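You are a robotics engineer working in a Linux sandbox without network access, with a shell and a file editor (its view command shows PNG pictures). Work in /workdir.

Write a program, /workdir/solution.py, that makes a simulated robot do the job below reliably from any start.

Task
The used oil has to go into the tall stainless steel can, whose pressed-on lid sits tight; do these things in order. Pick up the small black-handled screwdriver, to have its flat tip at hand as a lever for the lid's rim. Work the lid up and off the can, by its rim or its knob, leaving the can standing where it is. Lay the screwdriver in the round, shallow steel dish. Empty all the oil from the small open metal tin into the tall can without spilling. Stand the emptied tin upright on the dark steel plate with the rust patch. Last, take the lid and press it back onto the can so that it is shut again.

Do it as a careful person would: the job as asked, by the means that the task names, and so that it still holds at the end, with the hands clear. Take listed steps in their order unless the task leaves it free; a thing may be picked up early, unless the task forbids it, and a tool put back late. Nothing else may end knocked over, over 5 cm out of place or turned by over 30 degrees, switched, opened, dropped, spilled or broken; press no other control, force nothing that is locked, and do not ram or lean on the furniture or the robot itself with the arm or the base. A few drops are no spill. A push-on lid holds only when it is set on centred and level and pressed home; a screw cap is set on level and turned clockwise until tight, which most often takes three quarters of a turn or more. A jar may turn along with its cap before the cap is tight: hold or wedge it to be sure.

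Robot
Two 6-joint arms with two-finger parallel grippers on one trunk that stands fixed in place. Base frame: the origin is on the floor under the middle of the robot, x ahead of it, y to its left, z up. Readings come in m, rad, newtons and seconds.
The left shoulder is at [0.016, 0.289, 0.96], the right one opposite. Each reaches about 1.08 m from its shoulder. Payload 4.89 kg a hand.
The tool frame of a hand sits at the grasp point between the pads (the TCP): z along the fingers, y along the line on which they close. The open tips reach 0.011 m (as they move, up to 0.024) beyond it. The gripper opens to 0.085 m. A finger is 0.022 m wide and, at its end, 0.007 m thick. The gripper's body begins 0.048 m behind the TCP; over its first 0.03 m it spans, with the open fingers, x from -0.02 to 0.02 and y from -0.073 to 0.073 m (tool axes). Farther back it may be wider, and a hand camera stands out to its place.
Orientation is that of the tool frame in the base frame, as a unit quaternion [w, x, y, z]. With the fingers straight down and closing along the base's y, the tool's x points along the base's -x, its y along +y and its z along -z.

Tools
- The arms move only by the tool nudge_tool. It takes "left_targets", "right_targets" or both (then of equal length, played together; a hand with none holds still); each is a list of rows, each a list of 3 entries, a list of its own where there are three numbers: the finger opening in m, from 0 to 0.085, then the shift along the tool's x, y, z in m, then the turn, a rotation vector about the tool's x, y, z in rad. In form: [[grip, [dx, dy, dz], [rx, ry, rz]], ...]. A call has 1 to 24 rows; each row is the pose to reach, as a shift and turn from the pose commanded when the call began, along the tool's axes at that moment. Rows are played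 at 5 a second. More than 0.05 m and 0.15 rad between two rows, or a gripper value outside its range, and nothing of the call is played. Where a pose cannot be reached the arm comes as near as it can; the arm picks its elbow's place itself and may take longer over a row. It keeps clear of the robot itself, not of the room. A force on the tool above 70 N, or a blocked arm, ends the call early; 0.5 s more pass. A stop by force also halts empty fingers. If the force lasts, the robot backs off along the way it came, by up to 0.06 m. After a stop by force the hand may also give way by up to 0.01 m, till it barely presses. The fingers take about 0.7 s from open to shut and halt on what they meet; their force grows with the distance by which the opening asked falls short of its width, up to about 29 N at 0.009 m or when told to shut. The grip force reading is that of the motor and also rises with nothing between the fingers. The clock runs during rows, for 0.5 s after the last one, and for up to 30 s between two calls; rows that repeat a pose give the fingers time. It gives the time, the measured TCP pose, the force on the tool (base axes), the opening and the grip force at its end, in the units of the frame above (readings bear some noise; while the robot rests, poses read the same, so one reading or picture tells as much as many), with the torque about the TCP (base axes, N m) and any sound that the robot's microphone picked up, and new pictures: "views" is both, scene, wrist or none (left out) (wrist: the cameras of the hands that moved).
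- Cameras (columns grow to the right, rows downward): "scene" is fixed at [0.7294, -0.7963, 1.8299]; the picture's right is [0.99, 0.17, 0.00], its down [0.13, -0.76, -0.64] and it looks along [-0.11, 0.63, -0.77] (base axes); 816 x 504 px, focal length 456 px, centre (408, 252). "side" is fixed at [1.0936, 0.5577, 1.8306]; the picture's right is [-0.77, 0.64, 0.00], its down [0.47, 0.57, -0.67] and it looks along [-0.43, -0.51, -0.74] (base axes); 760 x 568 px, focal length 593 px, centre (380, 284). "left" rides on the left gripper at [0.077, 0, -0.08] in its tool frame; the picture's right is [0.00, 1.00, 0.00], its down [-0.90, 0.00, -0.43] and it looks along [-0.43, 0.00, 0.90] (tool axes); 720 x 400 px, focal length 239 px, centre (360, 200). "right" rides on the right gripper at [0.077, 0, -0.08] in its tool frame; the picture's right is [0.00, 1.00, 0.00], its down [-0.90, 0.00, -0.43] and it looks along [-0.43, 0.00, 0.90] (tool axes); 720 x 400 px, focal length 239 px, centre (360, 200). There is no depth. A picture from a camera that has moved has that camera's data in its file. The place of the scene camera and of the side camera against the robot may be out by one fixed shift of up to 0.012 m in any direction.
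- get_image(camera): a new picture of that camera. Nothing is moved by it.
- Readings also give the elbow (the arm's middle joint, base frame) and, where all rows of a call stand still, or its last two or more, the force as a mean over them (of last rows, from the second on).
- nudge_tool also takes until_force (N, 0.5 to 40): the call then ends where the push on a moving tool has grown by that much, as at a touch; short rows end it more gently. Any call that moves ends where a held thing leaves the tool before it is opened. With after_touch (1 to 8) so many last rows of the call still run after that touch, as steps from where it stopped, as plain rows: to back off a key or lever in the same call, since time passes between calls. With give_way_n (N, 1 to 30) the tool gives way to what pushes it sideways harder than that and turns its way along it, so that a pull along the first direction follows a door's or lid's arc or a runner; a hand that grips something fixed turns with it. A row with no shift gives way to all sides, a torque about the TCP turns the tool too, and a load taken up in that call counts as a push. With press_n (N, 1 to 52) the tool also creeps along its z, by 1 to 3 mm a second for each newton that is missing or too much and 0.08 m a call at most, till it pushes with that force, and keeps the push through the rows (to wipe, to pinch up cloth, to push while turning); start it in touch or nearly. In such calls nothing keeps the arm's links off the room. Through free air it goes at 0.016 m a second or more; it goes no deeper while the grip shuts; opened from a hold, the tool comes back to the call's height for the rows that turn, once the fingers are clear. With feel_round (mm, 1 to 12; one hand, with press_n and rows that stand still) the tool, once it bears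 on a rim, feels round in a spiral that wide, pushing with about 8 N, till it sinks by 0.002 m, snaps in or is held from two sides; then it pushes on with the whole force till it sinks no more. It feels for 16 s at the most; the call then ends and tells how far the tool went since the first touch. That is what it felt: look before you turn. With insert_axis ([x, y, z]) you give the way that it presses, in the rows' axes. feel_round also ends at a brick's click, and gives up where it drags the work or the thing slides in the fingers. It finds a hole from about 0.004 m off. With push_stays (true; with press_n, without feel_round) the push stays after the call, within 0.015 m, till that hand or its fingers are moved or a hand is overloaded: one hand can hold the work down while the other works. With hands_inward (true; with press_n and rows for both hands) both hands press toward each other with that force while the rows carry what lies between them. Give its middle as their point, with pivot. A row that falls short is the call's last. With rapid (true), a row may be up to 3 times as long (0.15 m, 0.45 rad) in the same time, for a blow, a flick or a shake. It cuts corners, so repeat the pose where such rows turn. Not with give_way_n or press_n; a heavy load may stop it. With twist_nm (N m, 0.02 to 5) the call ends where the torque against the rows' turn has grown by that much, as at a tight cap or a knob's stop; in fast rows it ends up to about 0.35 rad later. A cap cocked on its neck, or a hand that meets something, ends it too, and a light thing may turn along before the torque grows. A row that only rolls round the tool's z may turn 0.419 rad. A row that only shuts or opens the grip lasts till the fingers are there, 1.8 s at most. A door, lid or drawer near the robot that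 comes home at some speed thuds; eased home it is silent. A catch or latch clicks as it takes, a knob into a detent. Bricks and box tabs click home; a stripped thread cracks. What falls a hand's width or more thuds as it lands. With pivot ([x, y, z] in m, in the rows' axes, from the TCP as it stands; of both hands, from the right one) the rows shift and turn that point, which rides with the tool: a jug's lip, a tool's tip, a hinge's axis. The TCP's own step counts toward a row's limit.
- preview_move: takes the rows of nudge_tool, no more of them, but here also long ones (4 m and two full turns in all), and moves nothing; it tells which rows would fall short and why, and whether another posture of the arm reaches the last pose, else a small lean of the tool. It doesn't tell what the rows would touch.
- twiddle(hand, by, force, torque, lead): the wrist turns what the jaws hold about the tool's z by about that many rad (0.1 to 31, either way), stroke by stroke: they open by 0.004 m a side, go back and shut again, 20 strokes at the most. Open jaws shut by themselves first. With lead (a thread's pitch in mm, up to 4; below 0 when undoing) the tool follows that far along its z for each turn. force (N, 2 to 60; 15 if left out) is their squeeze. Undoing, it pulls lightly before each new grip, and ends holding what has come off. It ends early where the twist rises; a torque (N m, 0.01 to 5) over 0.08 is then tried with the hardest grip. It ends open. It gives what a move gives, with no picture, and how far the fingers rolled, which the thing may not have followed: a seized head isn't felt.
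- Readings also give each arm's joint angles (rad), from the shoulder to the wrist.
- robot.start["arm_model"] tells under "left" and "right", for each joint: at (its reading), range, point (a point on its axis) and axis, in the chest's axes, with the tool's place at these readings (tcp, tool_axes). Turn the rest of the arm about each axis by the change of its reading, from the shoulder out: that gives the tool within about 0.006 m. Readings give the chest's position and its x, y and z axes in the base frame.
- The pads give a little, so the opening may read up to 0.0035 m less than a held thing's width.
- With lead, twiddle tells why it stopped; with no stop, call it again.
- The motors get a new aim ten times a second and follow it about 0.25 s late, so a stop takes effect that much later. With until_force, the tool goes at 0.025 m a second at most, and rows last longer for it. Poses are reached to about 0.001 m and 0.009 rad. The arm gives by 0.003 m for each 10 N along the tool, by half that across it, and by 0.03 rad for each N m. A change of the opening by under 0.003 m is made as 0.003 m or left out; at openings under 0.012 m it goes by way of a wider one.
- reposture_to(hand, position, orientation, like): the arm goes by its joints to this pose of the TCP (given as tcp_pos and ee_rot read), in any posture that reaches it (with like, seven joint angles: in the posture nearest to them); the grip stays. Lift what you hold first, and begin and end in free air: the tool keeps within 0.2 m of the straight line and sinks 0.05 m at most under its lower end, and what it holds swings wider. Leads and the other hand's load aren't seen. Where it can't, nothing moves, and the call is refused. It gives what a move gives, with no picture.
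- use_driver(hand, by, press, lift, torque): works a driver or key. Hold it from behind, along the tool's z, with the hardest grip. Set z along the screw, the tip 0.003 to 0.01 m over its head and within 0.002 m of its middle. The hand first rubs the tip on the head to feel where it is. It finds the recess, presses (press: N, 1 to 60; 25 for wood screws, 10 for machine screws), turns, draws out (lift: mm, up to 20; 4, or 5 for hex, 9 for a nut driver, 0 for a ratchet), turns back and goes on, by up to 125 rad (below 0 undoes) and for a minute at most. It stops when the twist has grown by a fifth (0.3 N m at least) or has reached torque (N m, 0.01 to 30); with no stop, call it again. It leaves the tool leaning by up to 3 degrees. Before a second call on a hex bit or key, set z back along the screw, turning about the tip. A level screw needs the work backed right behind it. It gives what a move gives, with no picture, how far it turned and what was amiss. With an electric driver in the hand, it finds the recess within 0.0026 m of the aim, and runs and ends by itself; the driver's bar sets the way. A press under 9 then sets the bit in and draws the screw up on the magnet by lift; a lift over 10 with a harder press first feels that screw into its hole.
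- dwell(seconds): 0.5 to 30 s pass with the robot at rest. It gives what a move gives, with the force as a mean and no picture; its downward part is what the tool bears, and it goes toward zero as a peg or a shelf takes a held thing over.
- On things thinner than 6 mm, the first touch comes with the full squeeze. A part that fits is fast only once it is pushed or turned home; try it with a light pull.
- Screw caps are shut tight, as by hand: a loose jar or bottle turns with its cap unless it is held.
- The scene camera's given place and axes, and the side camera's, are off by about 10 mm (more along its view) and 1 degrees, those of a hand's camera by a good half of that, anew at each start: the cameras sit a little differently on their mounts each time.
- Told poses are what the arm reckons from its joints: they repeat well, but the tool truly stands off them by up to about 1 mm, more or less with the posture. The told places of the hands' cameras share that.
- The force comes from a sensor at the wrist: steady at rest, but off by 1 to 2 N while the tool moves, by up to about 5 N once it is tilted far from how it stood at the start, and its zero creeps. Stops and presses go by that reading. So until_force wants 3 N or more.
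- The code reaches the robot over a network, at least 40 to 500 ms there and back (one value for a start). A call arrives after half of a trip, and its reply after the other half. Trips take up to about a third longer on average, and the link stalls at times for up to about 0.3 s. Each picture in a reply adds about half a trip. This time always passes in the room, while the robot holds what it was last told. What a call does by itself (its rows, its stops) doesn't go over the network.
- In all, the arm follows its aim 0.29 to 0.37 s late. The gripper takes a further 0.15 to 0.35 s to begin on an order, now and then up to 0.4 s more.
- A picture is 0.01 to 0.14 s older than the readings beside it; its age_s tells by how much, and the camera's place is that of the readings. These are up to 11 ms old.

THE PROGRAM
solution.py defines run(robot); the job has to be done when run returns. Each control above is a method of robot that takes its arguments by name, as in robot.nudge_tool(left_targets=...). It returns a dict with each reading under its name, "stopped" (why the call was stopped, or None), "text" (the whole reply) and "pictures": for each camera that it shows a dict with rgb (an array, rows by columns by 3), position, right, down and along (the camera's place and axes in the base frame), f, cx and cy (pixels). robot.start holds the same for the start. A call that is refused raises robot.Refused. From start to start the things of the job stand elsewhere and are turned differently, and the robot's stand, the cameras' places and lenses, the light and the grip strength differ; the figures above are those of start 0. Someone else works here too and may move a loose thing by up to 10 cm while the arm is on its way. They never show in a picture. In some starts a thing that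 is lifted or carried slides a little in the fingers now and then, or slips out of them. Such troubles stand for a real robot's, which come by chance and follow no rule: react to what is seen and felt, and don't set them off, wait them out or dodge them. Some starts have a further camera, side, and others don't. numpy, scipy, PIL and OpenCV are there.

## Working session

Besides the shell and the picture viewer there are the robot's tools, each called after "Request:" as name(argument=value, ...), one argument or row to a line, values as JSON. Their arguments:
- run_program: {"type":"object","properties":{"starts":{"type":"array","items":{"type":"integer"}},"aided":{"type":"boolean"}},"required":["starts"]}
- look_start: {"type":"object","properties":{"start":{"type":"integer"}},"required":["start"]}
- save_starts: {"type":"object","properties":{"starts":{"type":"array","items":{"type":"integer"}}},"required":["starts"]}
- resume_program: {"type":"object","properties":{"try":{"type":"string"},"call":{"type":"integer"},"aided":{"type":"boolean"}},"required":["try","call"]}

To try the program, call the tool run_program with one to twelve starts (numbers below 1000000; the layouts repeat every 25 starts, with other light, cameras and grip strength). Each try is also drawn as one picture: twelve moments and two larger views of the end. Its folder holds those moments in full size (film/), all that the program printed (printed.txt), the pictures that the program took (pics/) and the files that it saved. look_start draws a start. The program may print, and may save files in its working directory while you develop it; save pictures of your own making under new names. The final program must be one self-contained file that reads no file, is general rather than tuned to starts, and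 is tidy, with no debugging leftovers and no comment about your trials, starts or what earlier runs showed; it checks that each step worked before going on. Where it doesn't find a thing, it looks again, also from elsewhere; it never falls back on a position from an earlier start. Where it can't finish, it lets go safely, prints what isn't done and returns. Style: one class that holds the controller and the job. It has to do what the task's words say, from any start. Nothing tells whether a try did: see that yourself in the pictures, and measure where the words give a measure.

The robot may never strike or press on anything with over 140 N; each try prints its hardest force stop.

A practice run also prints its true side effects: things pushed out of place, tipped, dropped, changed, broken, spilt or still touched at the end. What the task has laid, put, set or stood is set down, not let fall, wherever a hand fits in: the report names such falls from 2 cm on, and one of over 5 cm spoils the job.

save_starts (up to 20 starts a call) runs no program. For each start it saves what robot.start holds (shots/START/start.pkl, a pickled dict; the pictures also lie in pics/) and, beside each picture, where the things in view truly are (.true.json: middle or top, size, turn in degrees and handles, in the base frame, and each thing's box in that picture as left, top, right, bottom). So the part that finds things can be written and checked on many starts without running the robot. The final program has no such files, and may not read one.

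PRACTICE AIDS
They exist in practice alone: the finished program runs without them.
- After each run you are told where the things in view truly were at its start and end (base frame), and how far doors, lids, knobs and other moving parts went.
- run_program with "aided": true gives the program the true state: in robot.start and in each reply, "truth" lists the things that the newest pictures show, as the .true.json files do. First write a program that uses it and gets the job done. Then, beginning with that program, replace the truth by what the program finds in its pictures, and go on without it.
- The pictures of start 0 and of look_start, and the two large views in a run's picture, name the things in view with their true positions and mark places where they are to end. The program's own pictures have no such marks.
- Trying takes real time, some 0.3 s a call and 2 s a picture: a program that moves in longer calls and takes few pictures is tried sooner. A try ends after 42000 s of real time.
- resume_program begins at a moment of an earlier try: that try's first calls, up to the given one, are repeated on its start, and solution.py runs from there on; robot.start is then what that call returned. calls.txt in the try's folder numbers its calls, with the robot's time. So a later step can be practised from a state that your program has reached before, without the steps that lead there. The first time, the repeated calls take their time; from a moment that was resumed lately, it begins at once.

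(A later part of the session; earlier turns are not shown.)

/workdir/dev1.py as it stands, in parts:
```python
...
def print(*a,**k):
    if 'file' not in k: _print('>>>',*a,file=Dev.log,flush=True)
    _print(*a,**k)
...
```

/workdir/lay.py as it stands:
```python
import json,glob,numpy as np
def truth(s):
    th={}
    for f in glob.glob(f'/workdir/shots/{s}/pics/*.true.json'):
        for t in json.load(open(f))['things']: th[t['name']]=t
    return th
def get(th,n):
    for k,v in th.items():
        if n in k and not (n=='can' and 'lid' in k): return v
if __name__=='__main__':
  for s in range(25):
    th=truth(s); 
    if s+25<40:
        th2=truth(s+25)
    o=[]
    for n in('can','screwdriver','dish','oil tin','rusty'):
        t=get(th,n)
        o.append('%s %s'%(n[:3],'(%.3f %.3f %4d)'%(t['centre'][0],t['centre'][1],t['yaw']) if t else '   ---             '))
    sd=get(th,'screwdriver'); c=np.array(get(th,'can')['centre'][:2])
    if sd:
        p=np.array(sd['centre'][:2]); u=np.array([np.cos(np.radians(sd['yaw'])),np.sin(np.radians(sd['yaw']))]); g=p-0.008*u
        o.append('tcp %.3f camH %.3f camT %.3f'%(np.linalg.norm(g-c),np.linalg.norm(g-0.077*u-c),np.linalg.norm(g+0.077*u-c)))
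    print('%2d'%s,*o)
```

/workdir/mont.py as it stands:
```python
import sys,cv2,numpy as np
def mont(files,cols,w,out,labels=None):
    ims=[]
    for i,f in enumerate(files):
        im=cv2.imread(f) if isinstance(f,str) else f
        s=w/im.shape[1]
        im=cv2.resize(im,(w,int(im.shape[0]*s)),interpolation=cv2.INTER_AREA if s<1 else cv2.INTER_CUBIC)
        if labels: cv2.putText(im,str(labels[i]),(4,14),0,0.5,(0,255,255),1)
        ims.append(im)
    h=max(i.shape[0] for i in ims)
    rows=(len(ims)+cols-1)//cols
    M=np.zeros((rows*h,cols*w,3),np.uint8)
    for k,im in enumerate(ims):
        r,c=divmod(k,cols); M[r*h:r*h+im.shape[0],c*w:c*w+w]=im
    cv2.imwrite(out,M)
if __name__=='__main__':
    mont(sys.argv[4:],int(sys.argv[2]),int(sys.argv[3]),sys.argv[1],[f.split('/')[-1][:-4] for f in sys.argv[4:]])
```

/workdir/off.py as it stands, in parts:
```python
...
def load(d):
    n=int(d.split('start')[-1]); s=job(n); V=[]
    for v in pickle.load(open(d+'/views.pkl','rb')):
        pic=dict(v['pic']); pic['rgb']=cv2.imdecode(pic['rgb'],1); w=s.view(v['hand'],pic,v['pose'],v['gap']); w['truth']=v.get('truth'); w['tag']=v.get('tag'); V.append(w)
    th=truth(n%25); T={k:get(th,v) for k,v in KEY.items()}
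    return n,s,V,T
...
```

```bash
cd /workdir; cat src/c_vision.py src/d_find.py; cat mk.sh dev1.py dev3.py sm.sh
```

```text
    # ------------------------------------------------------------------ pictures

    def look(self, hand):
        """A picture from the camera of a hand at rest, with all that is needed to measure in it."""
        self.note(self.robot.dwell(seconds=0.5))
        self.aimed[hand] = self.pose(hand)
        self.note(self.robot.get_image(camera=hand))
        return self.view(hand, self.reply["pictures"][hand], self.pose(hand), self.gap(hand))

    @staticmethod
    def view(hand, picture, tool, gap):
        rgb = np.asarray(picture["rgb"], np.float32)
        return {"hand": hand, "rgb": rgb, "grey": rgb.mean(axis=2), "tool": tool, "gap": gap, "f": picture["f"],
                "eye": np.array(picture["position"], float), "middle": np.array([picture["cx"], picture["cy"]]) - 0.5,
                "frame": np.array([picture[axis] for axis in ("right", "down", "along")], float).T}

    def camera(self, view, mount=None):
        """Place and axes of a view's camera, corrected for how it sits on the hand."""
        mount = self.mount[view["hand"]] if mount is None else mount
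        return view["eye"] + view["frame"] @ mount[:3], view["frame"] @ turn(mount[3:])

    def project(self, view, points):
        eye, frame = self.camera(view)
        local = (points - eye) @ frame
        return (local[..., :2] * view["f"] / np.maximum(local[..., 2:], 1e-3) + view["middle"]).astype(np.float32)

    def back_project(self, view, pixels, height, mount=None):
        """Where the rays through these pixels meet a level plane."""
        eye, frame = self.camera(view, mount)
        rays = (pixels - view["middle"]) / view["f"] @ frame[:, :2].T + frame[:, 2]
        return eye + rays * (height - eye[2]) / np.minimum(rays[..., 2:], -1e-3)

    def unhidden(self, view):
        """1 where the hand's own fingers leave the picture free."""
        place, axes = view["tool"]
        half = view["gap"] / 2
        reach = 0.025 - 0.014 * (view["gap"] / WIDE_OPEN) ** 2
        pad = [(0.012, half, half + 0.009, reach), (0.012, half, half + 0.016, -0.027)]
        link = [(0.019, half - 0.012, half + 0.02, -0.022), (0.02, 0.0, half + 0.04, -0.06)]
        palm = [(0.035, 0.0, 0.045, -0.05), (0.035, 0.0, 0.045, -0.08)]
        free = np.ones(view["grey"].shape, np.uint8)
        for side, part in itertools.product((-1, 1), (pad, link, palm)):
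            corners = np.array([[x, side * y, z] for wide, *ys, z in part for x in (-wide, wide) for y in ys])
            cv2.fillConvexPoly(free, cv2.convexHull(self.project(view, corners @ axes.T + place)).astype(np.int32), 0)
        free[[0, -1]] = free[:, [0, -1]] = 0
        return cv2.erode(free, np.ones((7, 7), np.uint8)).astype(np.float32)

    def sample(self, view, points, layer="grey"):
        """What the picture shows at a grid of points, and which of them can be seen."""
        pixels = self.project(view, points)
        return (cv2.remap(view[layer], pixels, None, cv2.INTER_LINEAR, borderMode=cv2.BORDER_REPLICATE),
                cv2.remap(self.unhidden(view), pixels, None, cv2.INTER_NEAREST) > 0)

    def calibrate(self, views):
        """Find how a camera sits on its hand: the bench's grain has to agree between all its views."""
        hand, step, half = views[0]["hand"], 0.0015, 14
        points = grid(views[0]["tool"][0] * [0, 0.6, 0] + [0.8, 0, BENCH], (0.27, 0.5), step)
        for search, slack in ((22, 0.003), (6, 0.0008), (3, 0.0004)):
            flats, usable = [], []
            for view in views:
                flat, seen = self.sample(view, points)
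                flat = np.log(flat + 10)
                flats.append(cv2.GaussianBlur(flat, (0, 0), 1.0) - cv2.GaussianBlur(flat, (0, 0), 5))
                sight = self.camera(view)[0] - points
                seen &= sight[..., 2] > 0.5 * np.linalg.norm(sight, axis=2)
                usable.append(cv2.erode(seen.astype(np.uint8), np.ones((2 * half + 1,) * 2, np.uint8)) > 0)
            pairs, edge = [], half + search
            for a, b in itertools.combinations(range(len(views)), 2):
                matches = []
                for i, j in np.argwhere((usable[a] & usable[b])[edge:-edge:20, edge:-edge:20]) * 20 + edge:
                    scores = cv2.matchTemplate(flats[b][i - edge:i + edge + 1, j - edge:j + edge + 1],
                                               flats[a][i - half:i + half + 1, j - half:j + half + 1],
                                               cv2.TM_CCOEFF_NORMED)
                    peak = summit(scores)
                    if peak and scores.max() > 0.7:
                        matches.append((points[i, j], points[i, j] + at(peak[0] - search, 0) * step, peak[1]))
                if matches:
                    here, there, sharpness = map(np.array, zip(*matches))
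                    pairs.append((views[a], self.project(views[a], here), views[b], self.project(views[b], there),
                                  sharpness))
            if sum(len(pair[1]) for pair in pairs) < 40:
                raise RuntimeError(f"the {hand} camera does not see the bench")

            def misfit(mount):
                gaps = [np.einsum("nij,nj->ni", sharpness, (self.back_project(a, in_a, BENCH, mount)
                                                            - self.back_project(b, in_b, BENCH, mount))[:, :2])
                        for a, in_a, b, in_b, sharpness in pairs]
                return np.r_[np.concatenate(gaps).ravel() / slack, mount / 0.02]

            fit = least_squares(misfit, self.mount[hand], loss="cauchy", x_scale=0.01)
            self.mount[hand] = fit.x
        self.wood[hand] = np.log(10 + np.median(np.concatenate(
            [cv2.remap(a["rgb"], in_a[None], None, cv2.INTER_LINEAR)[0] for a, in_a, *_ in pairs]), axis=0))

    # ------------------------------------------------------------------ finding things

    def trust(self, view, points, seen):
        """How much a view tells of these points: nothing behind the fingers or the can, most from close above."""
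        sight = self.camera(view)[0] - points
        distance = np.linalg.norm(sight, axis=2)
        if "can" in self.places and points[0, 0, 2] < LID_SEAT:
            to_can = (self.places["can"] - points)[..., :2]
            along = sight[..., :2] * ((CAN_TOP + 0.01 - points[..., 2:]) / np.maximum(sight[..., 2:], 0.01))
            share = ((to_can * along).sum(axis=2) / (along ** 2).sum(axis=2).clip(1e-9)).clip(0, 1)
            seen = seen & (np.linalg.norm(to_can - along * share[..., None], axis=2) > LID_RADIUS + 0.003)
        return seen * (sight[..., 2] / distance - 0.3).clip(0) / distance ** 2

    def edges(self, views, points, step):
        """Edges that lie in the plane of these points, as doubled directions, and where any view saw it."""
        total, weights = 0, 0
        for view in views:
            flat, seen = self.sample(view, points, "rgb")
            flat = cv2.GaussianBlur(np.log(flat + 20), (0, 0), max(0.7, 0.0007 / step))
            along_x, along_y = np.gradient(flat, step, axis=(0, 1))
            slopes = along_y - 1j * along_x
            weight = self.trust(view, points, seen)
            strength = (np.abs(slopes) ** 2).mean(axis=2)
            total = total + weight * (slopes ** 2).mean(axis=2) / (strength + (30 + 0.03 / step) ** 2)
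            weights = weights + weight
        return total / np.maximum(weights, 1e-6), (weights > 0).astype(float)

    def colours(self, views, points):
        """The logarithm of the colours in a plane against the bench's wood, as most views have them."""
        layers = []
        for view in views:
            flat, seen = self.sample(view, points, "rgb")
            layers.append(np.where(self.trust(view, points, seen)[..., None] > 0.5,
                                   np.log(flat + 10) - self.wood[view["hand"]], np.inf))
        layers = np.sort(layers, axis=0)
        count = np.isfinite(layers).sum(axis=0, keepdims=True)
        middle = sum(np.take_along_axis(layers, index, 0)[0] for index in ((count - 1).clip(0) // 2, count // 2)) / 2
        return np.where(count[0] > 0, middle, 0).astype(np.float32), count[0, ..., 0] > 0

    @staticmethod
    def wooden(colours):
        red, green, blue = np.moveaxis(colours, 2, 0)
        return (np.abs(blue - red) < 0.16) & (np.abs(red - green) < 0.1) & (np.abs(green) < 0.55)

    def clue(self, name, views, points, step):
        """A function of the turn that tells, from 0 to 1, where on the bench a thing's colours suit it."""
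        inside = (points[..., 0] > self.corner[0] + 0.012) & (points[..., 1] < self.corner[1] - 0.012)
        if name not in MARKS or step < 0.001:
            return lambda spin: inside
        mixture, blur, enough, *spots, summary = MARKS[name]
        colours, seen = self.colours(views, points)
        layer = np.where(seen, (colours @ mixture).clip(None, 1.0), float(name == "screwdriver"))
        layer = cv2.GaussianBlur(layer, (0, 0), blur / step)

        def contrast(spin):
            on, off = ([np.roll(layer, (-round(spot.real), -round(spot.imag)), (0, 1))
                        for spot in np.multiply(group, spin / step)] for group in spots)
            return ((np.min(on, axis=0) - summary(off, axis=0)) / enough).clip(0, 1) * inside * seen
        return contrast

    def match(self, name, views, middle, halves, step, turns):
        """Places on a grid and turns at which a thing's outlines lie on edges, and how well; the best come first."""
        outlines = SHAPES[name][0]
        rim = int(max(np.abs(outline[0]).max() for *_, outline in outlines) / step) + 2
        points = grid(middle, np.add(halves, rim * step), step)
        fields = {height: self.edges(views, points + UP * height, step) for height in {line[0] for line in outlines}}
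        likely = self.clue(name, views, points + UP * outlines[0][0], step)
        found = []
        for degrees in turns:
            spin = np.exp(1j * np.radians(degrees))
            scores = likely(spin)
            for height, weight, (outline, directions) in outlines:
                field, seen = fields[height]
                cells = tuple(np.round(part / step).astype(int) + rim for part in ((outline * spin).real,
                                                                                   (outline * spin).imag))
                kernel = np.zeros((2 * rim + 1,) * 2, complex)
                np.add.at(kernel, cells, (directions * spin) ** 2 / len(outline))
                along = cv2.filter2D(field.real, -1, kernel.real) + cv2.filter2D(field.imag, -1, kernel.imag)
                scores = scores * (along / cv2.filter2D(seen, -1, np.abs(kernel)).clip(0.7)).clip(0.01) ** weight
            scores = scores[rim:-rim, rim:-rim]
            peak = summit(scores)
            cell = peak[0] if peak else np.unravel_index(scores.argmax(), scores.shape)
            found.append((at(points[rim, rim, :2] + np.multiply(cell, step), middle[2]), float(degrees), scores.max()))
        return sorted((each for i, each in enumerate(found) if each[2] >= max(
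            found[i - 1][2], found[(i + 1) % len(found)][2])), key=lambda each: -each[2])

    def driver_likeness(self, views, place, degrees):
        """How much a place shows a dark handle with sharp sides and a thin shaft before it, from 0 to 1."""
        strip = grid([0.017, 0, HANDLE_WIDTH / 2], (0.037, 0.012), 0.0005)
        x, y = strip[:, 0, 0], strip[0, :, 1]
        colours, seen = self.colours(views, strip @ yaw(degrees).T + place)
        handle, neck = colours[x < 0.02, :, 1], colours[np.abs(x - 0.028) < 0.002, :, 1]
        sides = [(handle[:, np.abs(side * y - 0.01) < 0.0012].mean(axis=1)
                  - handle[:, np.abs(side * y - 0.0025) < 0.0027].mean(axis=1)).clip(0, 0.35).mean() / 0.35
                 for side in (-1, 1)]
        end = neck[:, np.abs(np.abs(y) - 0.005) < 0.0014].mean(axis=0).min() - handle[-6:, np.abs(y) < 0.005].mean()
        across = colours[x > 0.028].mean(axis=0)
        bends = np.abs(across[6:] + across[:-6] - 2 * across[3:-3]).max(axis=1)
        on, off = bends[np.abs(y[3:-3]) < 0.0032].mean(), bends[np.abs(y[3:-3]) > 0.0048].mean()
        return np.prod(sides) * np.interp(end, (0, 0.3), (0.6, 1)) * on / (on + off + 0.04) * seen.mean() ** 4

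    def locate(self, name, views, middle, halves):
        """A thing's foot and turn near a middle that lies at its foot's height, and how sure that is."""
        period, found = SHAPES[name][1], []
        for place, degrees, score in self.match(name, views, middle, halves, 0.002, range(0, max(period, 1), 6))[:6]:
            place, degrees, fit = self.match(name, views, place, 0.004, 0.0005,
                                             degrees + np.arange(-5, 5.1) if period else [0])[0]
            if name != "screwdriver":
                return place, degrees, score
            found.append((place, degrees, fit * self.driver_likeness(views, place, degrees)))
        return max(found, key=lambda each: each[2])

    def survey(self):
        """Look over the bench with the free hands, and find all that is not known."""
        hands = [hand for hand in HANDS if self.held[hand] not in ("tin", "lid")]
        further = 0.03 * np.sin(len(self.views))
        views = []
        for x, y, z, lean, roll in SURVEY:
            goals = {"left": ([x + further, y, z], roll), "right": ([x + further, y - 0.6, z], -roll)}
            self.play({hand: self.route(hand, np.array(goals[hand][0]), aim(0, lean, goals[hand][1]))
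                       for hand in hands})
            views += [self.look(hand) for hand in hands]
        self.views += views
        for hand in hands:
            if hand not in self.wood:
                self.calibrate([view for view in self.views if view["hand"] == hand])
        if self.bare is None:
            self.map_bench(views)
        for name in SIZES:
            if name in self.lost:
                feet = (LID_SEAT, BENCH)[:1 if self.lid_fast else 2] if name == "lid" else (BENCH,)
                self.record(name, *max((self.locate(name, views, np.array([0.74, 0.0, foot]), (0.24, 0.68))
                                        for foot in feet), key=lambda found: found[2])[:2])

    def map_bench(self, views):
        """Find the bench's front left corner, and how much bare wood there is around each of its points."""
        points = grid([0.76, 0.0, BENCH + 0.004], (0.3, 0.7), 0.004)
        colours, seen = self.colours(views, points)
        colours = cv2.GaussianBlur(colours, (0, 0), 1)
        bare = seen & self.wooden(colours) & (self.edges(views, points, 0.004)[0].real < 0.1)
        greyness = np.median(colours[:, 75:-75, 2] - colours[:, 75:-75, 0], axis=1)
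        front = np.argmax(np.cumsum(greyness - np.median(greyness[:12]) / 2)) + 1
        end = np.argmax(np.cumsum(bare[front:].mean(axis=0) - 0.25))
        bare[:front] = bare[:, end:] = False
        self.corner = points[front, end]
        self.bare = points, cv2.distanceTransform(np.pad(bare, 1).astype(np.uint8), cv2.DIST_L2, 5)[1:-1, 1:-1] * 0.004

    def record(self, name, place, degrees):
        self.places[name], self.turns[name] = place, degrees
        self.lost.discard(name)
        if name == "lid" and place[2] == LID_SEAT and self.lid_fast:
            self.record("can", at(place, BENCH), 0.0)

    def grounded(self, name, place):
        """A place at the height of what a loose thing lies on there."""
        if name not in GRIP_WIDTH or place[2] == LID_SEAT:
            return place
        if "dish" in self.places and apart(place, self.places["dish"]) < 0.065:
            return at(place, BENCH + DISH_FLOOR)
        on_plate = "plate" in self.places and np.all(np.abs(
            (place - self.places["plate"]) @ yaw(self.turns["plate"]))[:2] < (PLATE_LENGTH / 2, PLATE_WIDTH / 2))
        return at(place, BENCH + PLATE_HEIGHT * on_plate)

    def look_at(self, name, hand, ways, distance, aside=(0, 0)):
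        """A picture of a thing's last known place; ways gives the hand's axes for a place."""
        known = self.places[name]
        top = known + at(aside, SHAPES[name][0][0][0])
        flatter = heading(self.outward(hand, known) - 90) * 0.17 * (self.held[hand] != "tin")
        poses = [(top - axes @ (CAMERA + SIGHT * far), axes) for more in range(3) for far in (distance, distance + 0.06)
                 for axes in (turn(flatter * more) @ way for way in ways(known))]
        self.go(hand, *self.best(poses, lambda pose: self.merit(hand, [pose], self.opening[hand]),
                                 "look at the " + name))
        return self.look(hand)

    def find(self, name, hand, ways):
        """Look at a thing from close by till it is where it was last seen, and from elsewhere if need be."""
        if name in self.lost:
            self.survey()
        near = 0.25 if self.held[hand] == "tin" else 0.2
        for _ in range(3):
            known = self.places[name]
            for distance, aside in ((near, (0, 0)), (0.33, (0, 0)), (0.3, (-0.05, 0.08)), (0.3, (0.05, -0.08))):
                view = self.look_at(name, hand, ways, distance, aside)
                place, degrees, score = self.locate(name, [view], known, 0.13 if distance == near else 0.18)
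                if self.grounded(name, place)[2] != place[2]:
                    place, degrees, score = self.locate(name, [view], self.grounded(name, place), 0.02)
                if score > SHAPES[name][2]:
                    break
            else:
                break
            self.record(name, place, degrees)
            if apart(known, place) < 0.02:
                return place
        self.lost.add(name)
        raise RuntimeError(f"the {name} is not to be seen")

    def check(self, name, view):
        """Stop where a picture does not show a thing in its place, unless a better look found it there after all."""
        known = self.places[name]
        fit = self.match(name, [view], known, 0.006, 0.0005, [self.turns[name]])[0][2]
        if fit < UNMOVED[name] and apart(known, self.doubted) > 0.005:
            self.doubted = known
            raise RuntimeError(f"the {name} seems to have been moved")

    def confirm(self, name, base, hand, ways, within):
        """See that a thing which was let go has stayed near the middle of its base; gives the picture."""
        view, goal = self.look_at(name, hand, ways, 0.2), at(self.places[base], self.places[name][2])
        self.check(base, view)
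        if (self.locate(name, [view], goal, 0.7 * within)[2] < 0.6 * SHAPES[name][2]
                and apart(self.find(name, hand, ways), goal) > within):
            raise RuntimeError(f"the {name} has not stayed where it was put")
        return view

    def free_spots(self, name, hand):
        """Places on bare wood with room for a thing and clear of the other arm, the roomiest and nearest first."""
        points, room = self.bare
        for other, place in self.places.items():
            if other not in self.held.values():
                room = np.minimum(room, np.linalg.norm(points[..., :2] - place[:2], axis=2) - SIZES[other][0]
                                  - (0.04 if other in ("can", "tin") else 0))
        room, points = room[::5, ::5].ravel() - SIZES[name][0], points[::5, ::5].reshape(-1, 3)
        beside = np.abs(points[:, 1] - (self.places["can"][1] - 0.15))
        cost = 0.2 * points[:, 0] + 0.1 * beside - np.minimum(room, 0.035)
        usable = (room > 0.005) & (points[:, 1] > -0.25 if hand == "left" else points[:, 1] < 0.05)
        spots = []
        for i in np.argsort(cost):
            if usable[i] and all(apart(points[i], spot) > 0.025 for spot in spots):
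                spots.append(at(points[i], BENCH))
        return spots

    def in_mouth(self, view):
        """The shares of the held tin's mouth that show oil, and of its far side that show the bench instead."""
        place, axes = view["tool"]
        disc = grid(UP * (TIN_HEIGHT - TIN_GRASP), TIN_RADIUS, 0.001)
        points = disc @ self.grasp_axes["left"] @ axes.T + place
        colours = np.log(self.sample(view, points, "rgb")[0] + 10) - self.wood["left"]
        inside = np.linalg.norm(disc[..., :2], axis=2) < 0.85 * TIN_RADIUS
        far = disc @ heading(bearing(self.grasp_axes["left"][:, 2])) > 0.68 * TIN_RADIUS
        return (colours[..., 1] - colours[..., 2] > 0.4)[inside].mean(), self.wooden(colours)[inside & far].mean()
#!/bin/bash
cd /workdir; cat src/*.py $@ > solution.py; python3 -m py_compile solution.py
import pickle
np.set_printoptions(precision=4,suppress=True,linewidth=200)
class Dev(OilJob):
    dump=[]; tr={}; log=open('log.txt','w')
    def say(s,*a): print(s.reply['time_s'],*a,file=s.log,flush=True)
    def note(s,r):
        t=r.get('truth')
        if isinstance(t,dict): t=t.get('things',t)
        for x in t or []:
            n=x['name']
            k='lid' if 'can lid' in n else 'can' if 'rag can' in n else 'screwdriver' if 'screwdriver' in n else 'dish' if 'dish' in n else 'tin' if 'oil tin' in n else 'plate' if 'rusty' in n else None
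            if k: s.tr[k]=x
        h=[l for l in r['text'].split('\n') if l.startswith('heard')]
        if h: s.say('   ',h)
        if r['stopped'] and 'changed by as much' not in r['stopped']: s.say('    STOP',r['stopped'][:150])
        OilJob.note(s,r)
    def look(s,h):
        v=OilJob.look(s,h); pic=dict(s.reply['pictures'][h]); pic['rgb']=cv2.imencode('.png',pic['rgb'])[1]
        s.dump.append(dict(hand=h,pic=pic,pose=s.pose(h),gap=s.gap(h),truth=dict(s.tr),tag=None)); return v
    def locate(s,name,views,middle,halves):
        p,a,sc=OilJob.locate(s,name,views,middle,halves); e=''
        if len(views)==1: s.dump[-1]['tag']=(name,middle,dict(s.places),dict(s.held))
        if name in s.tr:
            c=np.array(s.tr[name]['centre']); y=s.tr[name]['yaw']
            if name=='screwdriver': c=c-heading(y)*0.0165
            e='err %s %s'%(((p-c)[:2]*1000).round(1),round((a-y+180)%360-180) if name=='screwdriver' else '')
        s.say('see',len(s.dump)-1,name,p.round(4),a,'score %.2f'%sc,e); return p,a,sc
    def in_mouth(s,v):
        o=OilJob.in_mouth(s,v); s.say('oil,wood',np.round(o,3)); return o
    def take(s,hand,name,*a):
        f=OilJob.take(s,hand,name,*a); s.say('took',name,s.pose(hand)[0],s.gap(hand),'F0',f); return f
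    def lift_force(s,h):
        f=OilJob.lift_force(s,h); s.say('    Fz',h,f); return f
    def let_go(s,hand,foot):
        s.say('let go',s.held[hand],foot,'dz',round(1000*(s.pose(hand)[0]-s.hold_at(s.held[hand],foot,s.pose(hand)[1]))[2],1),np.round(s.reply[hand+'_ft_force'],1)); OilJob.let_go(s,hand,foot)
    def check(s,name,view):
        f=lambda d:s.match(name,[view],s.places[name]+d,0.006,0.0005,[s.turns[name]])[0][2]
        s.say('check',len(s.dump)-1,name,'%.2f'%f(0),'off',*['%.2f'%max(f(heading(a)*r) for a in range(0,360,60)) for r in (0.02,0.06)])
        return OilJob.check(s,name,view)
    def best(s,choices,merit,what):
        c=OilJob.best(choices,merit,what); m=merit(c)
        if m<0.6: s.say('tight',what,round(m,2))
        return c
    def feel_for_seat(s,place):
        t=s.reply['time_s']; r=OilJob.feel_for_seat(s,place); s.say('seat',r,'%.0fs'%(s.reply['time_s']-t),((s.pose('left')[0]-place)*1e3).round(1)); return r
    lev=None
    def lever_once(s,az,rim,*a):
        s.say('lever',az,round(rim,4),*a)
        if s.lev is None or s.lev[2]!=rim: s.f0={h:np.array(s.reply[h+'_ft_force']) for h in HANDS}
        s.lev=(az,True,rim)
        try: return OilJob.lever_once(s,az,rim,*a)
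        finally: s.lev=(az,False,rim)
    def play(s,paths,**k):
        try: st=OilJob.play(s,paths,**k)
        except RuntimeError as e:
            s.say('  ERR',e,{h:(p[-1][0].round(3),s.pose(h)[0].round(3),s.joints(h).round(2)) for h,p in paths.items()}); s.say(s.reply['text'][:600]); raise
        if s.lev and s.lev[1]:
            u=heading(s.lev[0]); v=heading(s.lev[0]+90); o=[]; c=at(s.places['can'],0)
            for h in ('right','left'):
                f=np.array(s.reply[h+'_ft_force'])-s.f0[h]; p=s.blade() if h=='right' else s.pose(h)[0]; e=s.pose(h)[0]-s.aimed[h][0]
                o+=['%s u%6.1f v%5.1f z%7.1f e%5.1f %4.1f F %5.1f %5.1f %5.1f |'%(h[0],(p-c)@u*1e3,(p-c)@v*1e3,p[2]*1e3,e@u*1e3,e[2]*1e3,f@u,f@v,f[2])]
            s.say(*o,'gap %.1f'%(s.gap('right')*1e3))
        return st
_print=print
def print(*a,**k):
    if 'file' not in k: _print('>>>',*a,file=Dev.log,flush=True)
    _print(*a,**k)
def run(robot):
    s=Dev(robot)
    try: s.work()
    finally: pickle.dump(s.dump,open('views.pkl','wb')); pickle.dump((s.mount,s.wood),open('mount.pkl','wb'))
import random
class Drop(Dev):
    arm=False
    def go(s,hand,place,axes):
        name=s.held[hand]; path=s.route(hand,place,axes)
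        if name and s.arm:
            s.arm=False; k=max(0,len(path)-s.rng.randint(2,9)); cut=max(0,k-12)
            if cut: s.play({hand:path[:cut]})
            path=path[cut:]; k-=cut; p0,a0=s.aimed[hand]
            rows=[[0.0 if i<k else 0.022,(a0.T@(p-p0)).tolist(),turn_vector(a0.T@a).tolist()] for i,(p,a) in enumerate(path)]
            s.held[hand]=None; s.note(s.robot.nudge_tool(**{hand+'_targets':rows})); s.aimed[hand]=s.pose(hand); s.note(s.robot.dwell(seconds=1.5))
            s.note(s.robot.get_image(camera='right')); s.held[hand]=name
            t=s.tr.get(name); s.say('DROP from',(path[min(k+2,len(path)-1)][0]-s.places['dish']).round(3),'landed',(np.array(t['centre'])-s.places['dish']).round(3),'yaw',t['yaw'],'ends',t.get('foot_top_z'))
            s.move(hand,rows=6); raise RuntimeError('drop was not noticed')
        s.play({hand:path})
def run(robot):
    s=Drop(robot); s.rng=random.Random(int(s.pose('left')[0][0]*1e6))
    try:
        for cycle in range(7):
            for i in range(4):
                try: s.take_driver(); break
                except RuntimeError as e: print('take',e); s.clear_hands(False)
            else: return
            s.rest('right'); s.arm=True
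            for i in range(4):
                try: s.lay_driver(); break
                except RuntimeError as e: print('lay',e); s.clear_hands(False)
            t=s.tr['screwdriver']; s.say('DROP end',(np.array(t['centre'])-s.places['dish']).round(3),t.get('foot_top_z'))
    finally: pickle.dump(s.dump,open('views.pkl','wb')); pickle.dump((s.mount,s.wood),open('mount.pkl','wb'))
for d in $@; do echo "== ${d##*runs/}: $(grep -E "lever |heard" $d/log.txt | grep -v '>>>' | awk '{$1="";printf "%s|",$0}' | sed "s/\['heard: //g; s/'\]//g; s/lever //g; s/ 1\.0[0-9]* / /g") $(grep ' check ' $d/log.txt | awk '{printf "%s %s/%s ",$4,$5,$7}') $(tail -1 $d/calls.txt | cut -d' ' -f2)s"; grep -E '>>>|tight|DROP|seat True [0-9][0-9]|seat True [5-9]|seat False' $d/log.txt | grep -v 'job is done' | cut -c1-130; done
```

```bash
cd /workdir; ls runs/046_start65; tail -40 runs/046_start65/log.txt | cut -c1-260; cat runs/046_start65/printed.txt | tail -20
```

```text
calls.txt
film
film.png
log.txt
mount.pkl
pics
printed.txt
solution.py
views.pkl
right_joint angles: [-0.387, 0.309, 0.0, 1.56, 2.122, 1.52, -0.208]
right_elbow: [0
>>> lay the screwdriver slipped out of the right hand
239.9     ['heard: thud']
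248.9 see 18 screwdriver [ 0.6554 -0.53    0.88  ] 84.0 score 0.07 err [ 366.  -125.8] -102
254.0 see 19 screwdriver [ 0.6826 -0.4789  0.88  ] 41.0 score 0.12 err [393.2 -74.6] -145
259.1 see 20 screwdriver [ 0.6856 -0.5944  0.88  ] 319.0 score 0.07 err [ 396.2 -190.1] 133
264.9 see 21 screwdriver [ 0.7949 -0.5492  0.88  ] 72.0 score 0.09 err [ 505.5 -144.9] -114
>>> lay the screwdriver is not to be seen
298.4 see 31 screwdriver [ 0.6607 -0.5632  0.88  ] 293.0 score 0.06 err [ 371.3 -158.9] 107
313.9 see 32 screwdriver [ 0.7048 -0.468   0.88  ] 23.0 score 0.06 err [415.4 -63.7] -163
319.1 see 33 screwdriver [ 0.693  -0.5972  0.88  ] 331.0 score 0.07 err [ 403.6 -192.9] 145
324.3 see 34 screwdriver [ 0.6751 -0.5857  0.88  ] 309.0 score 0.04 err [ 385.7 -181.4] 123
329.9 see 35 screwdriver [ 0.6599 -0.5558  0.88  ] 289.0 score 0.04 err [ 370.5 -151.5] 103
>>> lay the screwdriver is not to be seen
340.1 DROP end [-0.454  0.128 -0.873] [-0.002, 0.015]
367.4 see 45 screwdriver [ 0.6562 -0.5527  0.88  ] 286.0 score 0.04 err [ 366.8 -148.5] 100
382.8 see 46 screwdriver [ 0.7097 -0.4673  0.88  ] 16.0 score 0.08 err [420.2 -63.1] -170
388.0 see 47 screwdriver [ 0.6922 -0.5972  0.88  ] 327.0 score 0.05 err [ 402.8 -193. ] 141
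393.3 see 48 screwdriver [ 0.6774 -0.5882  0.88  ] 311.0 score 0.05 err [ 388.  -183.9] 125
399.1 see 49 screwdriver [ 0.6576 -0.5499  0.88  ] 283.0 score 0.07 err [ 368.2 -145.6] 97
>>> take the screwdriver is not to be seen
436.8 see 59 screwdriver [ 0.6614 -0.5637  0.88  ] 295.0 score 0.06 err [ 372.  -159.5] 109
452.0 see 60 screwdriver [ 0.6858 -0.4779  0.88  ] 222.0 score 0.07 err [396.4 -73.6] 36
457.3 see 61 screwdriver [ 0.6957 -0.5985  0.88  ] 331.0 score 0.06 err [ 406.3 -194.2] 145
462.5 see 62 screwdriver [ 0.6748 -0.5845  0.88  ] 308.0 score 0.05 err [ 385.4 -180.2] 122
468.2 see 63 screwdriver [ 0.6594 -0.5534  0.88  ] 290.0 score 0.04 err [ 370.  -149.2] 104
>>> take the screwdriver is not to be seen
505.9 see 73 screwdriver [ 0.6565 -0.552   0.88  ] 285.0 score 0.05 err [ 367.1 -147.7] 99
520.9 see 74 screwdriver [ 0.7111 -0.4668  0.88  ] 15.0 score 0.07 err [421.6 -62.5] -171
526.1 see 75 screwdriver [ 0.6795 -0.5872  0.88  ] 123.0 score 0.07 err [ 390.1 -182.9] -63
531.4 see 76 screwdriver [ 0.6767 -0.588   0.88  ] 308.0 score 0.05 err [ 387.3 -183.8] 122
537.1 see 77 screwdriver [ 0.668  -0.5736  0.88  ] 307.0 score 0.08 err [ 378.6 -169.4] 121
>>> take the screwdriver is not to be seen
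575.5 see 87 screwdriver [ 0.6602 -0.5619  0.88  ] 293.0 score 0.07 err [ 370.8 -157.7] 107
590.7 see 88 screwdriver [ 0.7075 -0.4672  0.88  ] 20.0 score 0.07 err [418.1 -62.9] -166
595.9 see 89 screwdriver [ 0.6937 -0.5972  0.88  ] 330.0 score 0.07 err [ 404.3 -192.9] 144
601.1 see 90 screwdriver [ 0.6762 -0.5862  0.88  ] 309.0 score 0.06 err [ 386.8 -181.9] 123
607.2 see 91 screwdriver [ 0.6604 -0.5566  0.88  ] 292.0 score 0.04 err [ 371.  -152.3] 106
>>> take the screwdriver is not to be seen
lay the screwdriver slipped out of the right hand
lay the screwdriver slipped out of the right hand
lay the screwdriver slipped out of the right hand
lay the screwdriver slipped out of the right hand
lay the screwdriver is not to be seen
lay the screwdriver is not to be seen
take the screwdriver is not to be seen
take the screwdriver is not to be seen
take the screwdriver is not to be seen
take the screwdriver is not to be seen
```

```bash
cd /workdir; grep -vE '^(time_s|left_|right_|chest)' runs/046_start65/log.txt | awk '$1+0<245' | head -80| cut -c1-300; awk '$2+0>205 && $2+0<245' runs/046_start65/calls.txt | cut -c1-200
```

```text
28.1 see 9 lid [ 0.7788 -0.038   1.042 ] 0.0 score 0.30 err [-0.2  1. ] 
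28.1 see 9 tin [0.6468 0.179  0.88  ] 0.0 score 0.59 err [-0.2  1. ] 
28.1 see 9 dish [ 0.7242 -0.5332  0.88  ] 0.0 score 0.54 err [-0.8  0.8] 
28.1 see 9 plate [0.7684 0.3286 0.88  ] 22.0 score 0.38 err [0.4 0.6] 
28.1 see 9 screwdriver [ 0.7546 -0.3076  0.88  ] 217.0 score 0.41 err [ 0.6 -0.8] -1
60.7 see 10 screwdriver [ 0.7528 -0.3079  0.88  ] 218.0 score 0.65 err [-1.2 -1.1] 0
68.3     Fz right 0.6
69.9 took screwdriver [ 0.7458 -0.313   0.905 ] 0.0128 F0 0.6
78.4     ['heard: thud']
82.8 DROP from [ 0.001 -0.     0.29 ] landed [ 0.014 -0.01   0.021] yaw -54.0 ends [0.893, 0.908]
85.6   ERR the screwdriver slipped out of the right hand {'right': (array([ 0.724, -0.533,  1.041]), array([ 0.724, -0.534,  1.041]), array([-0.39,  0.3 ,  1.57,  2.13,  1.51, -0.22]))}
85.6 time_s: 85.6
>>> lay the screwdriver slipped out of the right hand
101.4 see 11 screwdriver [ 0.7264 -0.5339  0.88  ] 306.0 score 0.57 err [-1.9 -4.3] 0
101.4 see 11 screwdriver [ 0.7273 -0.5303  0.8935] 306.0 score 0.64 err [-1.  -0.6] 0
115.0     Fz right 0.6
116.7 took screwdriver [ 0.7324 -0.5371  0.9189] 0.0128 F0 0.6
118.3     ['heard: thud']
118.3     STOP stopped in row 10 (right hand): the held thing left the tool; the commanded pose is now the measured one
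121.0   ERR the screwdriver slipped out of the right hand {'right': (array([ 0.725, -0.533,  1.041]), array([ 0.728, -0.536,  1.17 ]), array([-0.38,  0.35,  1.11,  1.58,  1.54,  0.23]))}
121.0 time_s: 121.0
>>> lay the screwdriver slipped out of the right hand
129.4 see 12 screwdriver [ 0.7029 -0.511   0.88  ] 153.0 score 0.61 err [-2.8  0.5] 0
129.4 see 12 screwdriver [ 0.7037 -0.5112  0.8935] 153.0 score 0.62 err [-2.   0.3] 0
137.0 see 13 screwdriver [ 0.7058 -0.5116  0.8935] 152.0 score 0.59 err [ 0.1 -0.1] -1
144.7     Fz right 6.3
146.3 took screwdriver [ 0.6967 -0.5087  0.9194] 0.0128 F0 6.3
152.8 see 14 dish [ 0.7267 -0.534   0.88  ] 0.0 score 0.55 err [ 1.7 -0. ] 
161.0 let go screwdriver [ 0.7345 -0.5354  0.8935] dz 2.1 [0.4 0.  0.6]
170.2 check 15 dish 0.65 off 0.21 0.04
170.2 see 15 screwdriver [ 0.7466 -0.5366  0.8935] 171.0 score 0.45 err [2.3 0. ] 0
176.3 DROP end [0.001 0.    0.021] [0.892, 0.909]
180.8 see 16 screwdriver [ 0.7443 -0.5368  0.8935] 171.0 score 0.44 err [ 0.  -0.3] 0
196.2     Fz right 0.2
197.8 took screwdriver [ 0.7356 -0.5358  0.9186] 0.0128 F0 0.2
208.3     ['heard: thud']
212.7 DROP from [ 0.001 -0.     0.29 ] landed [0.011 0.008 0.021] yaw -2.0 ends [0.893, 0.908]
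215.5   ERR the screwdriver slipped out of the right hand {'right': (array([ 0.728, -0.534,  1.041]), array([ 0.728, -0.534,  1.041]), array([-0.39,  0.31,  1.56,  2.12,  1.52, -0.22]))}
215.5 time_s: 215.5
>>> lay the screwdriver slipped out of the right hand
224.7 see 17 screwdriver [ 0.723  -0.5249  0.88  ] 357.0 score 0.34 err [1.5 0.5] -1
224.7 see 17 screwdriver [ 0.7225 -0.5254  0.8935] 357.0 score 0.56 err [1. 0.] -1
232.8     Fz right 1.0
234.4 took screwdriver [ 0.7308 -0.5258  0.919 ] 0.0128 F0 1.0
236.0     STOP stopped in row 14 (right hand): the held thing left the tool; the commanded pose is now the measured one
239.9   ERR the screwdriver slipped out of the right hand {'right': (array([ 0.728, -0.534,  1.041]), array([ 0.728, -0.534,  1.041]), array([-0.39,  0.31,  1.56,  2.12,  1.52, -0.21]))}
239.9 time_s: 239.9
>>> lay the screwdriver slipped out of the right hand
239.9     ['heard: thud']
>>> lay the screwdriver is not to be seen
>>> lay the screwdriver is not to be seen
>>> take the screwdriver is not to be seen
>>> take the screwdriver is not to be seen
>>> take the screwdriver is not to be seen
>>> take the screwdriver is not to be seen
90 205.1 s nudge_tool
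91 208.3 s nudge_tool
92 210.6 s nudge_tool
93 212.7 s dwell
94 212.8 s get_image
95 215.5 s nudge_tool
96 216.5 s nudge_tool
97 219.9 s nudge_tool
98 223.6 s nudge_tool
99 224.7 s dwell
100 224.9 s get_image
101 228.8 s nudge_tool
102 231.6 s nudge_tool
103 232.8 s dwell
104 234.4 s nudge_tool
105 236.0 s nudge_tool
106 239.9 s nudge_tool
107 240.9 s nudge_tool
108 244.1 s nudge_tool
```

```bash
cd /workdir; grep -E 'ERR' runs/046_start63/log.txt | cut -c1-400; grep -E 'DROP|>>>' runs/046_start63/log.txt | cut -c1-200
```

```text
87.7   ERR the screwdriver slipped out of the right hand {'right': (array([ 0.696, -0.342,  1.041]), array([ 0.696, -0.342,  1.041]), array([-0.12,  0.22,  1.67,  2.14,  1.51, -0.23]))}
188.4   ERR the screwdriver slipped out of the right hand {'right': (array([ 0.697, -0.343,  1.041]), array([ 0.696, -0.343,  1.041]), array([-0.11,  0.23,  1.66,  2.14,  1.51, -0.23]))}
288.6   ERR the screwdriver slipped out of the right hand {'right': (array([ 0.697, -0.343,  1.042]), array([ 0.697, -0.343,  1.041]), array([-0.11,  0.22,  1.67,  2.15,  1.52, -0.22]))}
375.4   ERR the screwdriver slipped out of the right hand {'right': (array([ 0.696, -0.342,  1.041]), array([ 0.696, -0.342,  1.041]), array([-0.11,  0.22,  1.67,  2.15,  1.52, -0.22]))}
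485.7   ERR the screwdriver slipped out of the right hand {'right': (array([ 0.697, -0.343,  1.042]), array([ 0.697, -0.343,  1.041]), array([-0.11,  0.22,  1.67,  2.15,  1.51, -0.22]))}
803.0   ERR the right hand did not get where it was sent {'right': (array([0.764, 0.117, 1.066]), array([0.754, 0.056, 1.102]), array([0.54, 0.8 , 0.66, 1.67, 1.93, 0.78]))}
831.6   ERR the right hand did not get where it was sent {'right': (array([0.764, 0.117, 1.066]), array([0.754, 0.064, 1.101]), array([0.56, 0.81, 0.64, 1.68, 1.96, 0.83]))}
856.5   ERR the right hand did not get where it was sent {'right': (array([0.764, 0.117, 1.066]), array([0.754, 0.057, 1.102]), array([0.55, 0.8 , 0.65, 1.67, 1.93, 0.78]))}
84.8 DROP from [0.001 0.    0.161] landed [-0.007  0.002  0.021] yaw -173.0 ends [0.893, 0.908]
>>> lay the screwdriver slipped out of the right hand
159.9 DROP end [-0.001  0.002  0.02 ] [0.894, 0.907]
185.4 DROP from [0.001 0.    0.226] landed [-0.005  0.029  0.021] yaw 175.0 ends [0.892, 0.909]
>>> lay the screwdriver slipped out of the right hand
246.7 DROP end [-0.    0.    0.02] [0.892, 0.909]
285.6 DROP from [0.001 0.    0.161] landed [0.005 0.001 0.021] yaw -175.0 ends [0.892, 0.909]
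>>> lay the screwdriver slipped out of the right hand
346.1 DROP end [-0.     0.001  0.02 ] [0.892, 0.909]
372.4 DROP from [ 0.006 -0.018  0.29 ] landed [0.008 0.021 0.02 ] yaw -151.0 ends [0.894, 0.907]
>>> lay the screwdriver slipped out of the right hand
445.0 DROP end [-0.001  0.001  0.02 ] [0.894, 0.907]
482.8 DROP from [0.001 0.    0.193] landed [0.025 0.005 0.054] yaw 33.0 ends [0.894, 0.975]
>>> lay the screwdriver slipped out of the right hand
>>> lay the screwdriver is not to be seen
>>> lay the screwdriver is not to be seen
>>> The screwdriver has fallen into the dish out of the fingers' reach; it may not lie flat there.
671.3 DROP end [0.025 0.005 0.054] [0.894, 0.975]
>>> take the screwdriver is not to be seen
>>> take the right hand did not get where it was sent
>>> take the right hand did not get where it was sent
>>> take the right hand did not get where it was sent
```

```bash
cd /workdir; cat v1.py off.py; grep -nE 'see|DROP|>>>' runs/046_start63/log.txt | sed -n '/482.8/,$p' | head -24 | cut -c1-160;  grep -nE 'see|DROP|>>>' runs/046_start64/log.txt | grep -A8 '0.975' | head -12 | cut -c1-160; python3 -c "
import json,glob
d=json.load(open(sorted(glob.glob('shots/3/pics/*scene*.true.json'))[0]))
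t=d if isinstance(d,list) else d.get('things',d)
for x in t: print({k:v for k,v in x.items() if k in('name','centre','size','foot_top_z')})
"
```

```text
from off import *
ims=[];lab=[]
for a in sys.argv[2:]:
    r,n,i=a.split(':'); _,s,V,T=cal(f'runs/{r}_start{n}'); ims.append(bgr(V[int(i)]['rgb'])); lab.append(a)
mont(ims,2,int(sys.argv[1]),'v/a.png',lab)
"offline helpers"
import pickle,glob,numpy as np,cv2,time,types,sys
from lay import truth,get
from mont import mont
np.set_printoptions(precision=4,suppress=True,linewidth=200)
src=''.join(open(f).read() for f in sorted(glob.glob('/workdir/src/*.py')))
open('/workdir/sol_off.py','w').write(src)
from sol_off import *
KEY={'can':'can','lid':'can lid','screwdriver':'screwdriver','dish':'dish','tin':'oil tin','plate':'rusty'}
def job(n):
    r=types.SimpleNamespace(start=pickle.load(open(f'/workdir/shots/{n%25}/start.pkl','rb'))); return OilJob(r)
def load(d):
    n=int(d.split('start')[-1]); s=job(n); V=[]
    for v in pickle.load(open(d+'/views.pkl','rb')):
        pic=dict(v['pic']); pic['rgb']=cv2.imdecode(pic['rgb'],1); w=s.view(v['hand'],pic,v['pose'],v['gap']); w['truth']=v.get('truth'); w['tag']=v.get('tag'); V.append(w)
    th=truth(n%25); T={k:get(th,v) for k,v in KEY.items()}
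    return n,s,V,T
DIRS=sorted(glob.glob('/workdir/runs/02[34]_start*'),key=lambda d:int(d.split('start')[-1]))
def bgr(a): return np.ascontiguousarray(np.clip(a,0,255).astype('u1')[...,::-1]) if a.ndim==3 else cv2.cvtColor(np.clip(a,0,255).astype('u1'),cv2.COLOR_GRAY2BGR)
def cal(d):
    n,s,V,T=load(d)
    try: s.mount,s.wood=pickle.load(open(d+'/mount.pkl','rb'))
    except FileNotFoundError:
        for h in HANDS: s.calibrate([v for v in V[:10] if v['hand']==h])
        pickle.dump((s.mount,s.wood),open(d+'/mount.pkl','wb'))
    s.map_bench(V[:10])
    return n,s,V,T
149:482.8 DROP from [0.001 0.    0.193] landed [0.025 0.005 0.054] yaw 33.0 ends [0.894, 0.975]
169:>>> lay the screwdriver slipped out of the right hand
170:494.8 see 31 screwdriver [ 0.6247 -0.3499  0.88  ] 278.0 score 0.03 err [-81.5  -2.9] -115
171:500.3 see 32 screwdriver [ 0.6306 -0.3156  0.88  ] 67.0 score 0.06 err [-75.6  31.4] 34
172:505.8 see 33 screwdriver [ 0.6534 -0.4003  0.88  ] 319.0 score 0.07 err [-52.8 -53.3] -74
173:511.9 see 34 screwdriver [ 0.6238 -0.3406  0.88  ] 274.0 score 0.05 err [-82.4   6.4] -119
174:>>> lay the screwdriver is not to be seen
175:547.8 see 44 screwdriver [ 0.6494 -0.6321  0.88  ] 347.0 score 0.03 err [ -56.7 -285.1] -46
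176:562.9 see 45 screwdriver [ 0.6354 -0.7661  0.88  ] 95.0 score 0.08 err [ -70.7 -419.1] 62
177:568.5 see 46 screwdriver [ 0.6594 -0.6576  0.88  ] 339.0 score 0.08 err [ -46.8 -310.6] -54
178:573.9 see 47 screwdriver [ 0.6619 -0.8116  0.88  ] 85.0 score 0.02 err [ -44.3 -464.6] 52
179:580.0 see 48 screwdriver [ 0.711  -0.7522  0.88  ] 86.0 score 0.04 err [   4.8 -405.3] 53
180:>>> lay the screwdriver is not to be seen
181:620.6 see 58 screwdriver [ 0.6231 -0.3349  0.88  ] 268.0 score 0.04 err [-83.   12.1] -125
182:636.1 see 59 screwdriver [ 0.7423 -0.3497  0.88  ] 333.0 score 0.35 err [36.1 -2.7] -60
183:636.1 see 59 screwdriver [ 0.7323 -0.3446  0.8935] 333.0 score 0.40 err [26.2  2.4] -60
184:645.5 see 60 screwdriver [ 0.7174 -0.279   0.8935] 157.0 score 0.03 err [11.2 68. ] 124
185:645.5 see 60 screwdriver [ 0.7249 -0.273   0.88  ] 307.0 score 0.03 err [18.7 74. ] -86
186:651.9 see 61 screwdriver [ 0.629  -0.3643  0.8935] 290.0 score 0.07 err [-77.1 -17.3] -103
187:651.9 see 61 screwdriver [ 0.6281 -0.3672  0.88  ] 290.0 score 0.07 err [-78.1 -20.2] -103
188:658.6 see 62 screwdriver [ 0.7239 -0.3413  0.8935] 315.0 score 0.11 err [17.7  5.7] -78
189:664.8 see 63 screwdriver [ 0.7617 -0.3542  0.8935] 76.0 score 0.03 err [55.6 -7.2] 43
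190:664.8 see 63 screwdriver [ 0.7638 -0.3524  0.88  ] 76.0 score 0.03 err [57.7 -5.4] 43
191:>>> The screwdriver has fallen into the dish out of the fingers' reach; it may not lie flat there.
46:175.1 DROP from [ 0.001 -0.     0.226] landed [0.006 0.005 0.054] yaw -15.0 ends [0.894, 0.975]
66:>>> lay the screwdriver slipped out of the right hand
67:187.8 see 16 screwdriver [ 0.6875 -0.4379  0.88  ] 95.0 score 0.07 err [-59.6 -14.2] 110
68:194.0 see 17 screwdriver [ 0.6914 -0.4541  0.88  ] 103.0 score 0.08 err [-55.7 -30.4] 118
69:200.2 see 18 screwdriver [ 0.7743 -0.4355  0.88  ] 328.0 score 0.12 err [ 27.2 -11.7] -17
70:200.2 see 18 screwdriver [ 0.7677 -0.4314  0.8935] 328.0 score 0.10 err [20.7 -7.6] -17
71:208.0 see 19 screwdriver [ 0.8279 -0.4389  0.88  ] 79.0 score 0.06 err [ 80.8 -15.2] 94
72:>>> lay the screwdriver is not to be seen
73:247.5 see 29 screwdriver [ 0.7352 -0.5074  0.88  ] 132.0 score 0.04 err [-11.9 -83.6] 147
--
85:295.2 DROP end [0.006 0.005 0.054] [0.894, 0.975]
86:329.9 see 44 screwdriver [ 0.6731 -0.6455  0.88  ] -1.0 score 0.05 err [ -73.9 -221.8] 14
{'name': 'small screwdriver', 'centre': [0.61, -0.34, 0.886], 'size': [0.081, 0.013, 0.013], 'foot_top_z': [0.88, 0.893]}
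{'name': 'stainless rag can', 'centre': [0.71, 0.01, 0.971], 'size': [0.117, 0.117, 0.182], 'foot_top_z': [0.88, 1.062]}
{'name': 'steel parts dish', 'centre': [0.621, -0.497, 0.901], 'size': [0.15, 0.146, 0.042], 'foot_top_z': [0.88, 0.922]}
{'name': 'open oil tin', 'centre': [0.621, 0.227, 0.901], 'size': [0.066, 0.066, 0.042], 'foot_top_z': [0.88, 0.922]}
{'name': 'rusty steel plate', 'centre': [0.683, 0.39, 0.885], 'size': [0.14, 0.09, 0.01], 'foot_top_z': [0.88, 0.89]}
{'name': 'rag can lid', 'centre': [0.71, 0.01, 1.064], 'size': [0.126, 0.126, 0.044], 'foot_top_z': [1.042, 1.086]}
```

View /workdir/start0/pics/000_side.png

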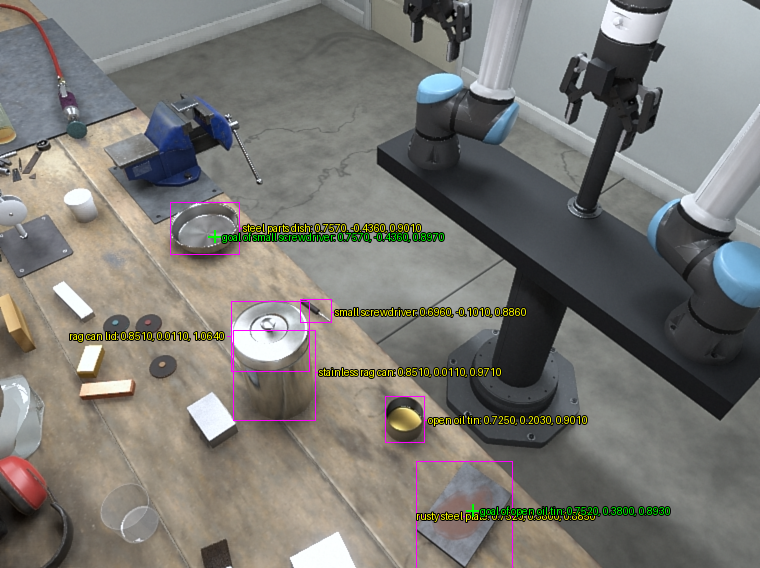

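```bash
cd /workdir; python3 v1.py 720 046:63:31 046:63:32 046:63:33 046:63:34 046:64:16 046:64:18
```

```text
(no output)
```

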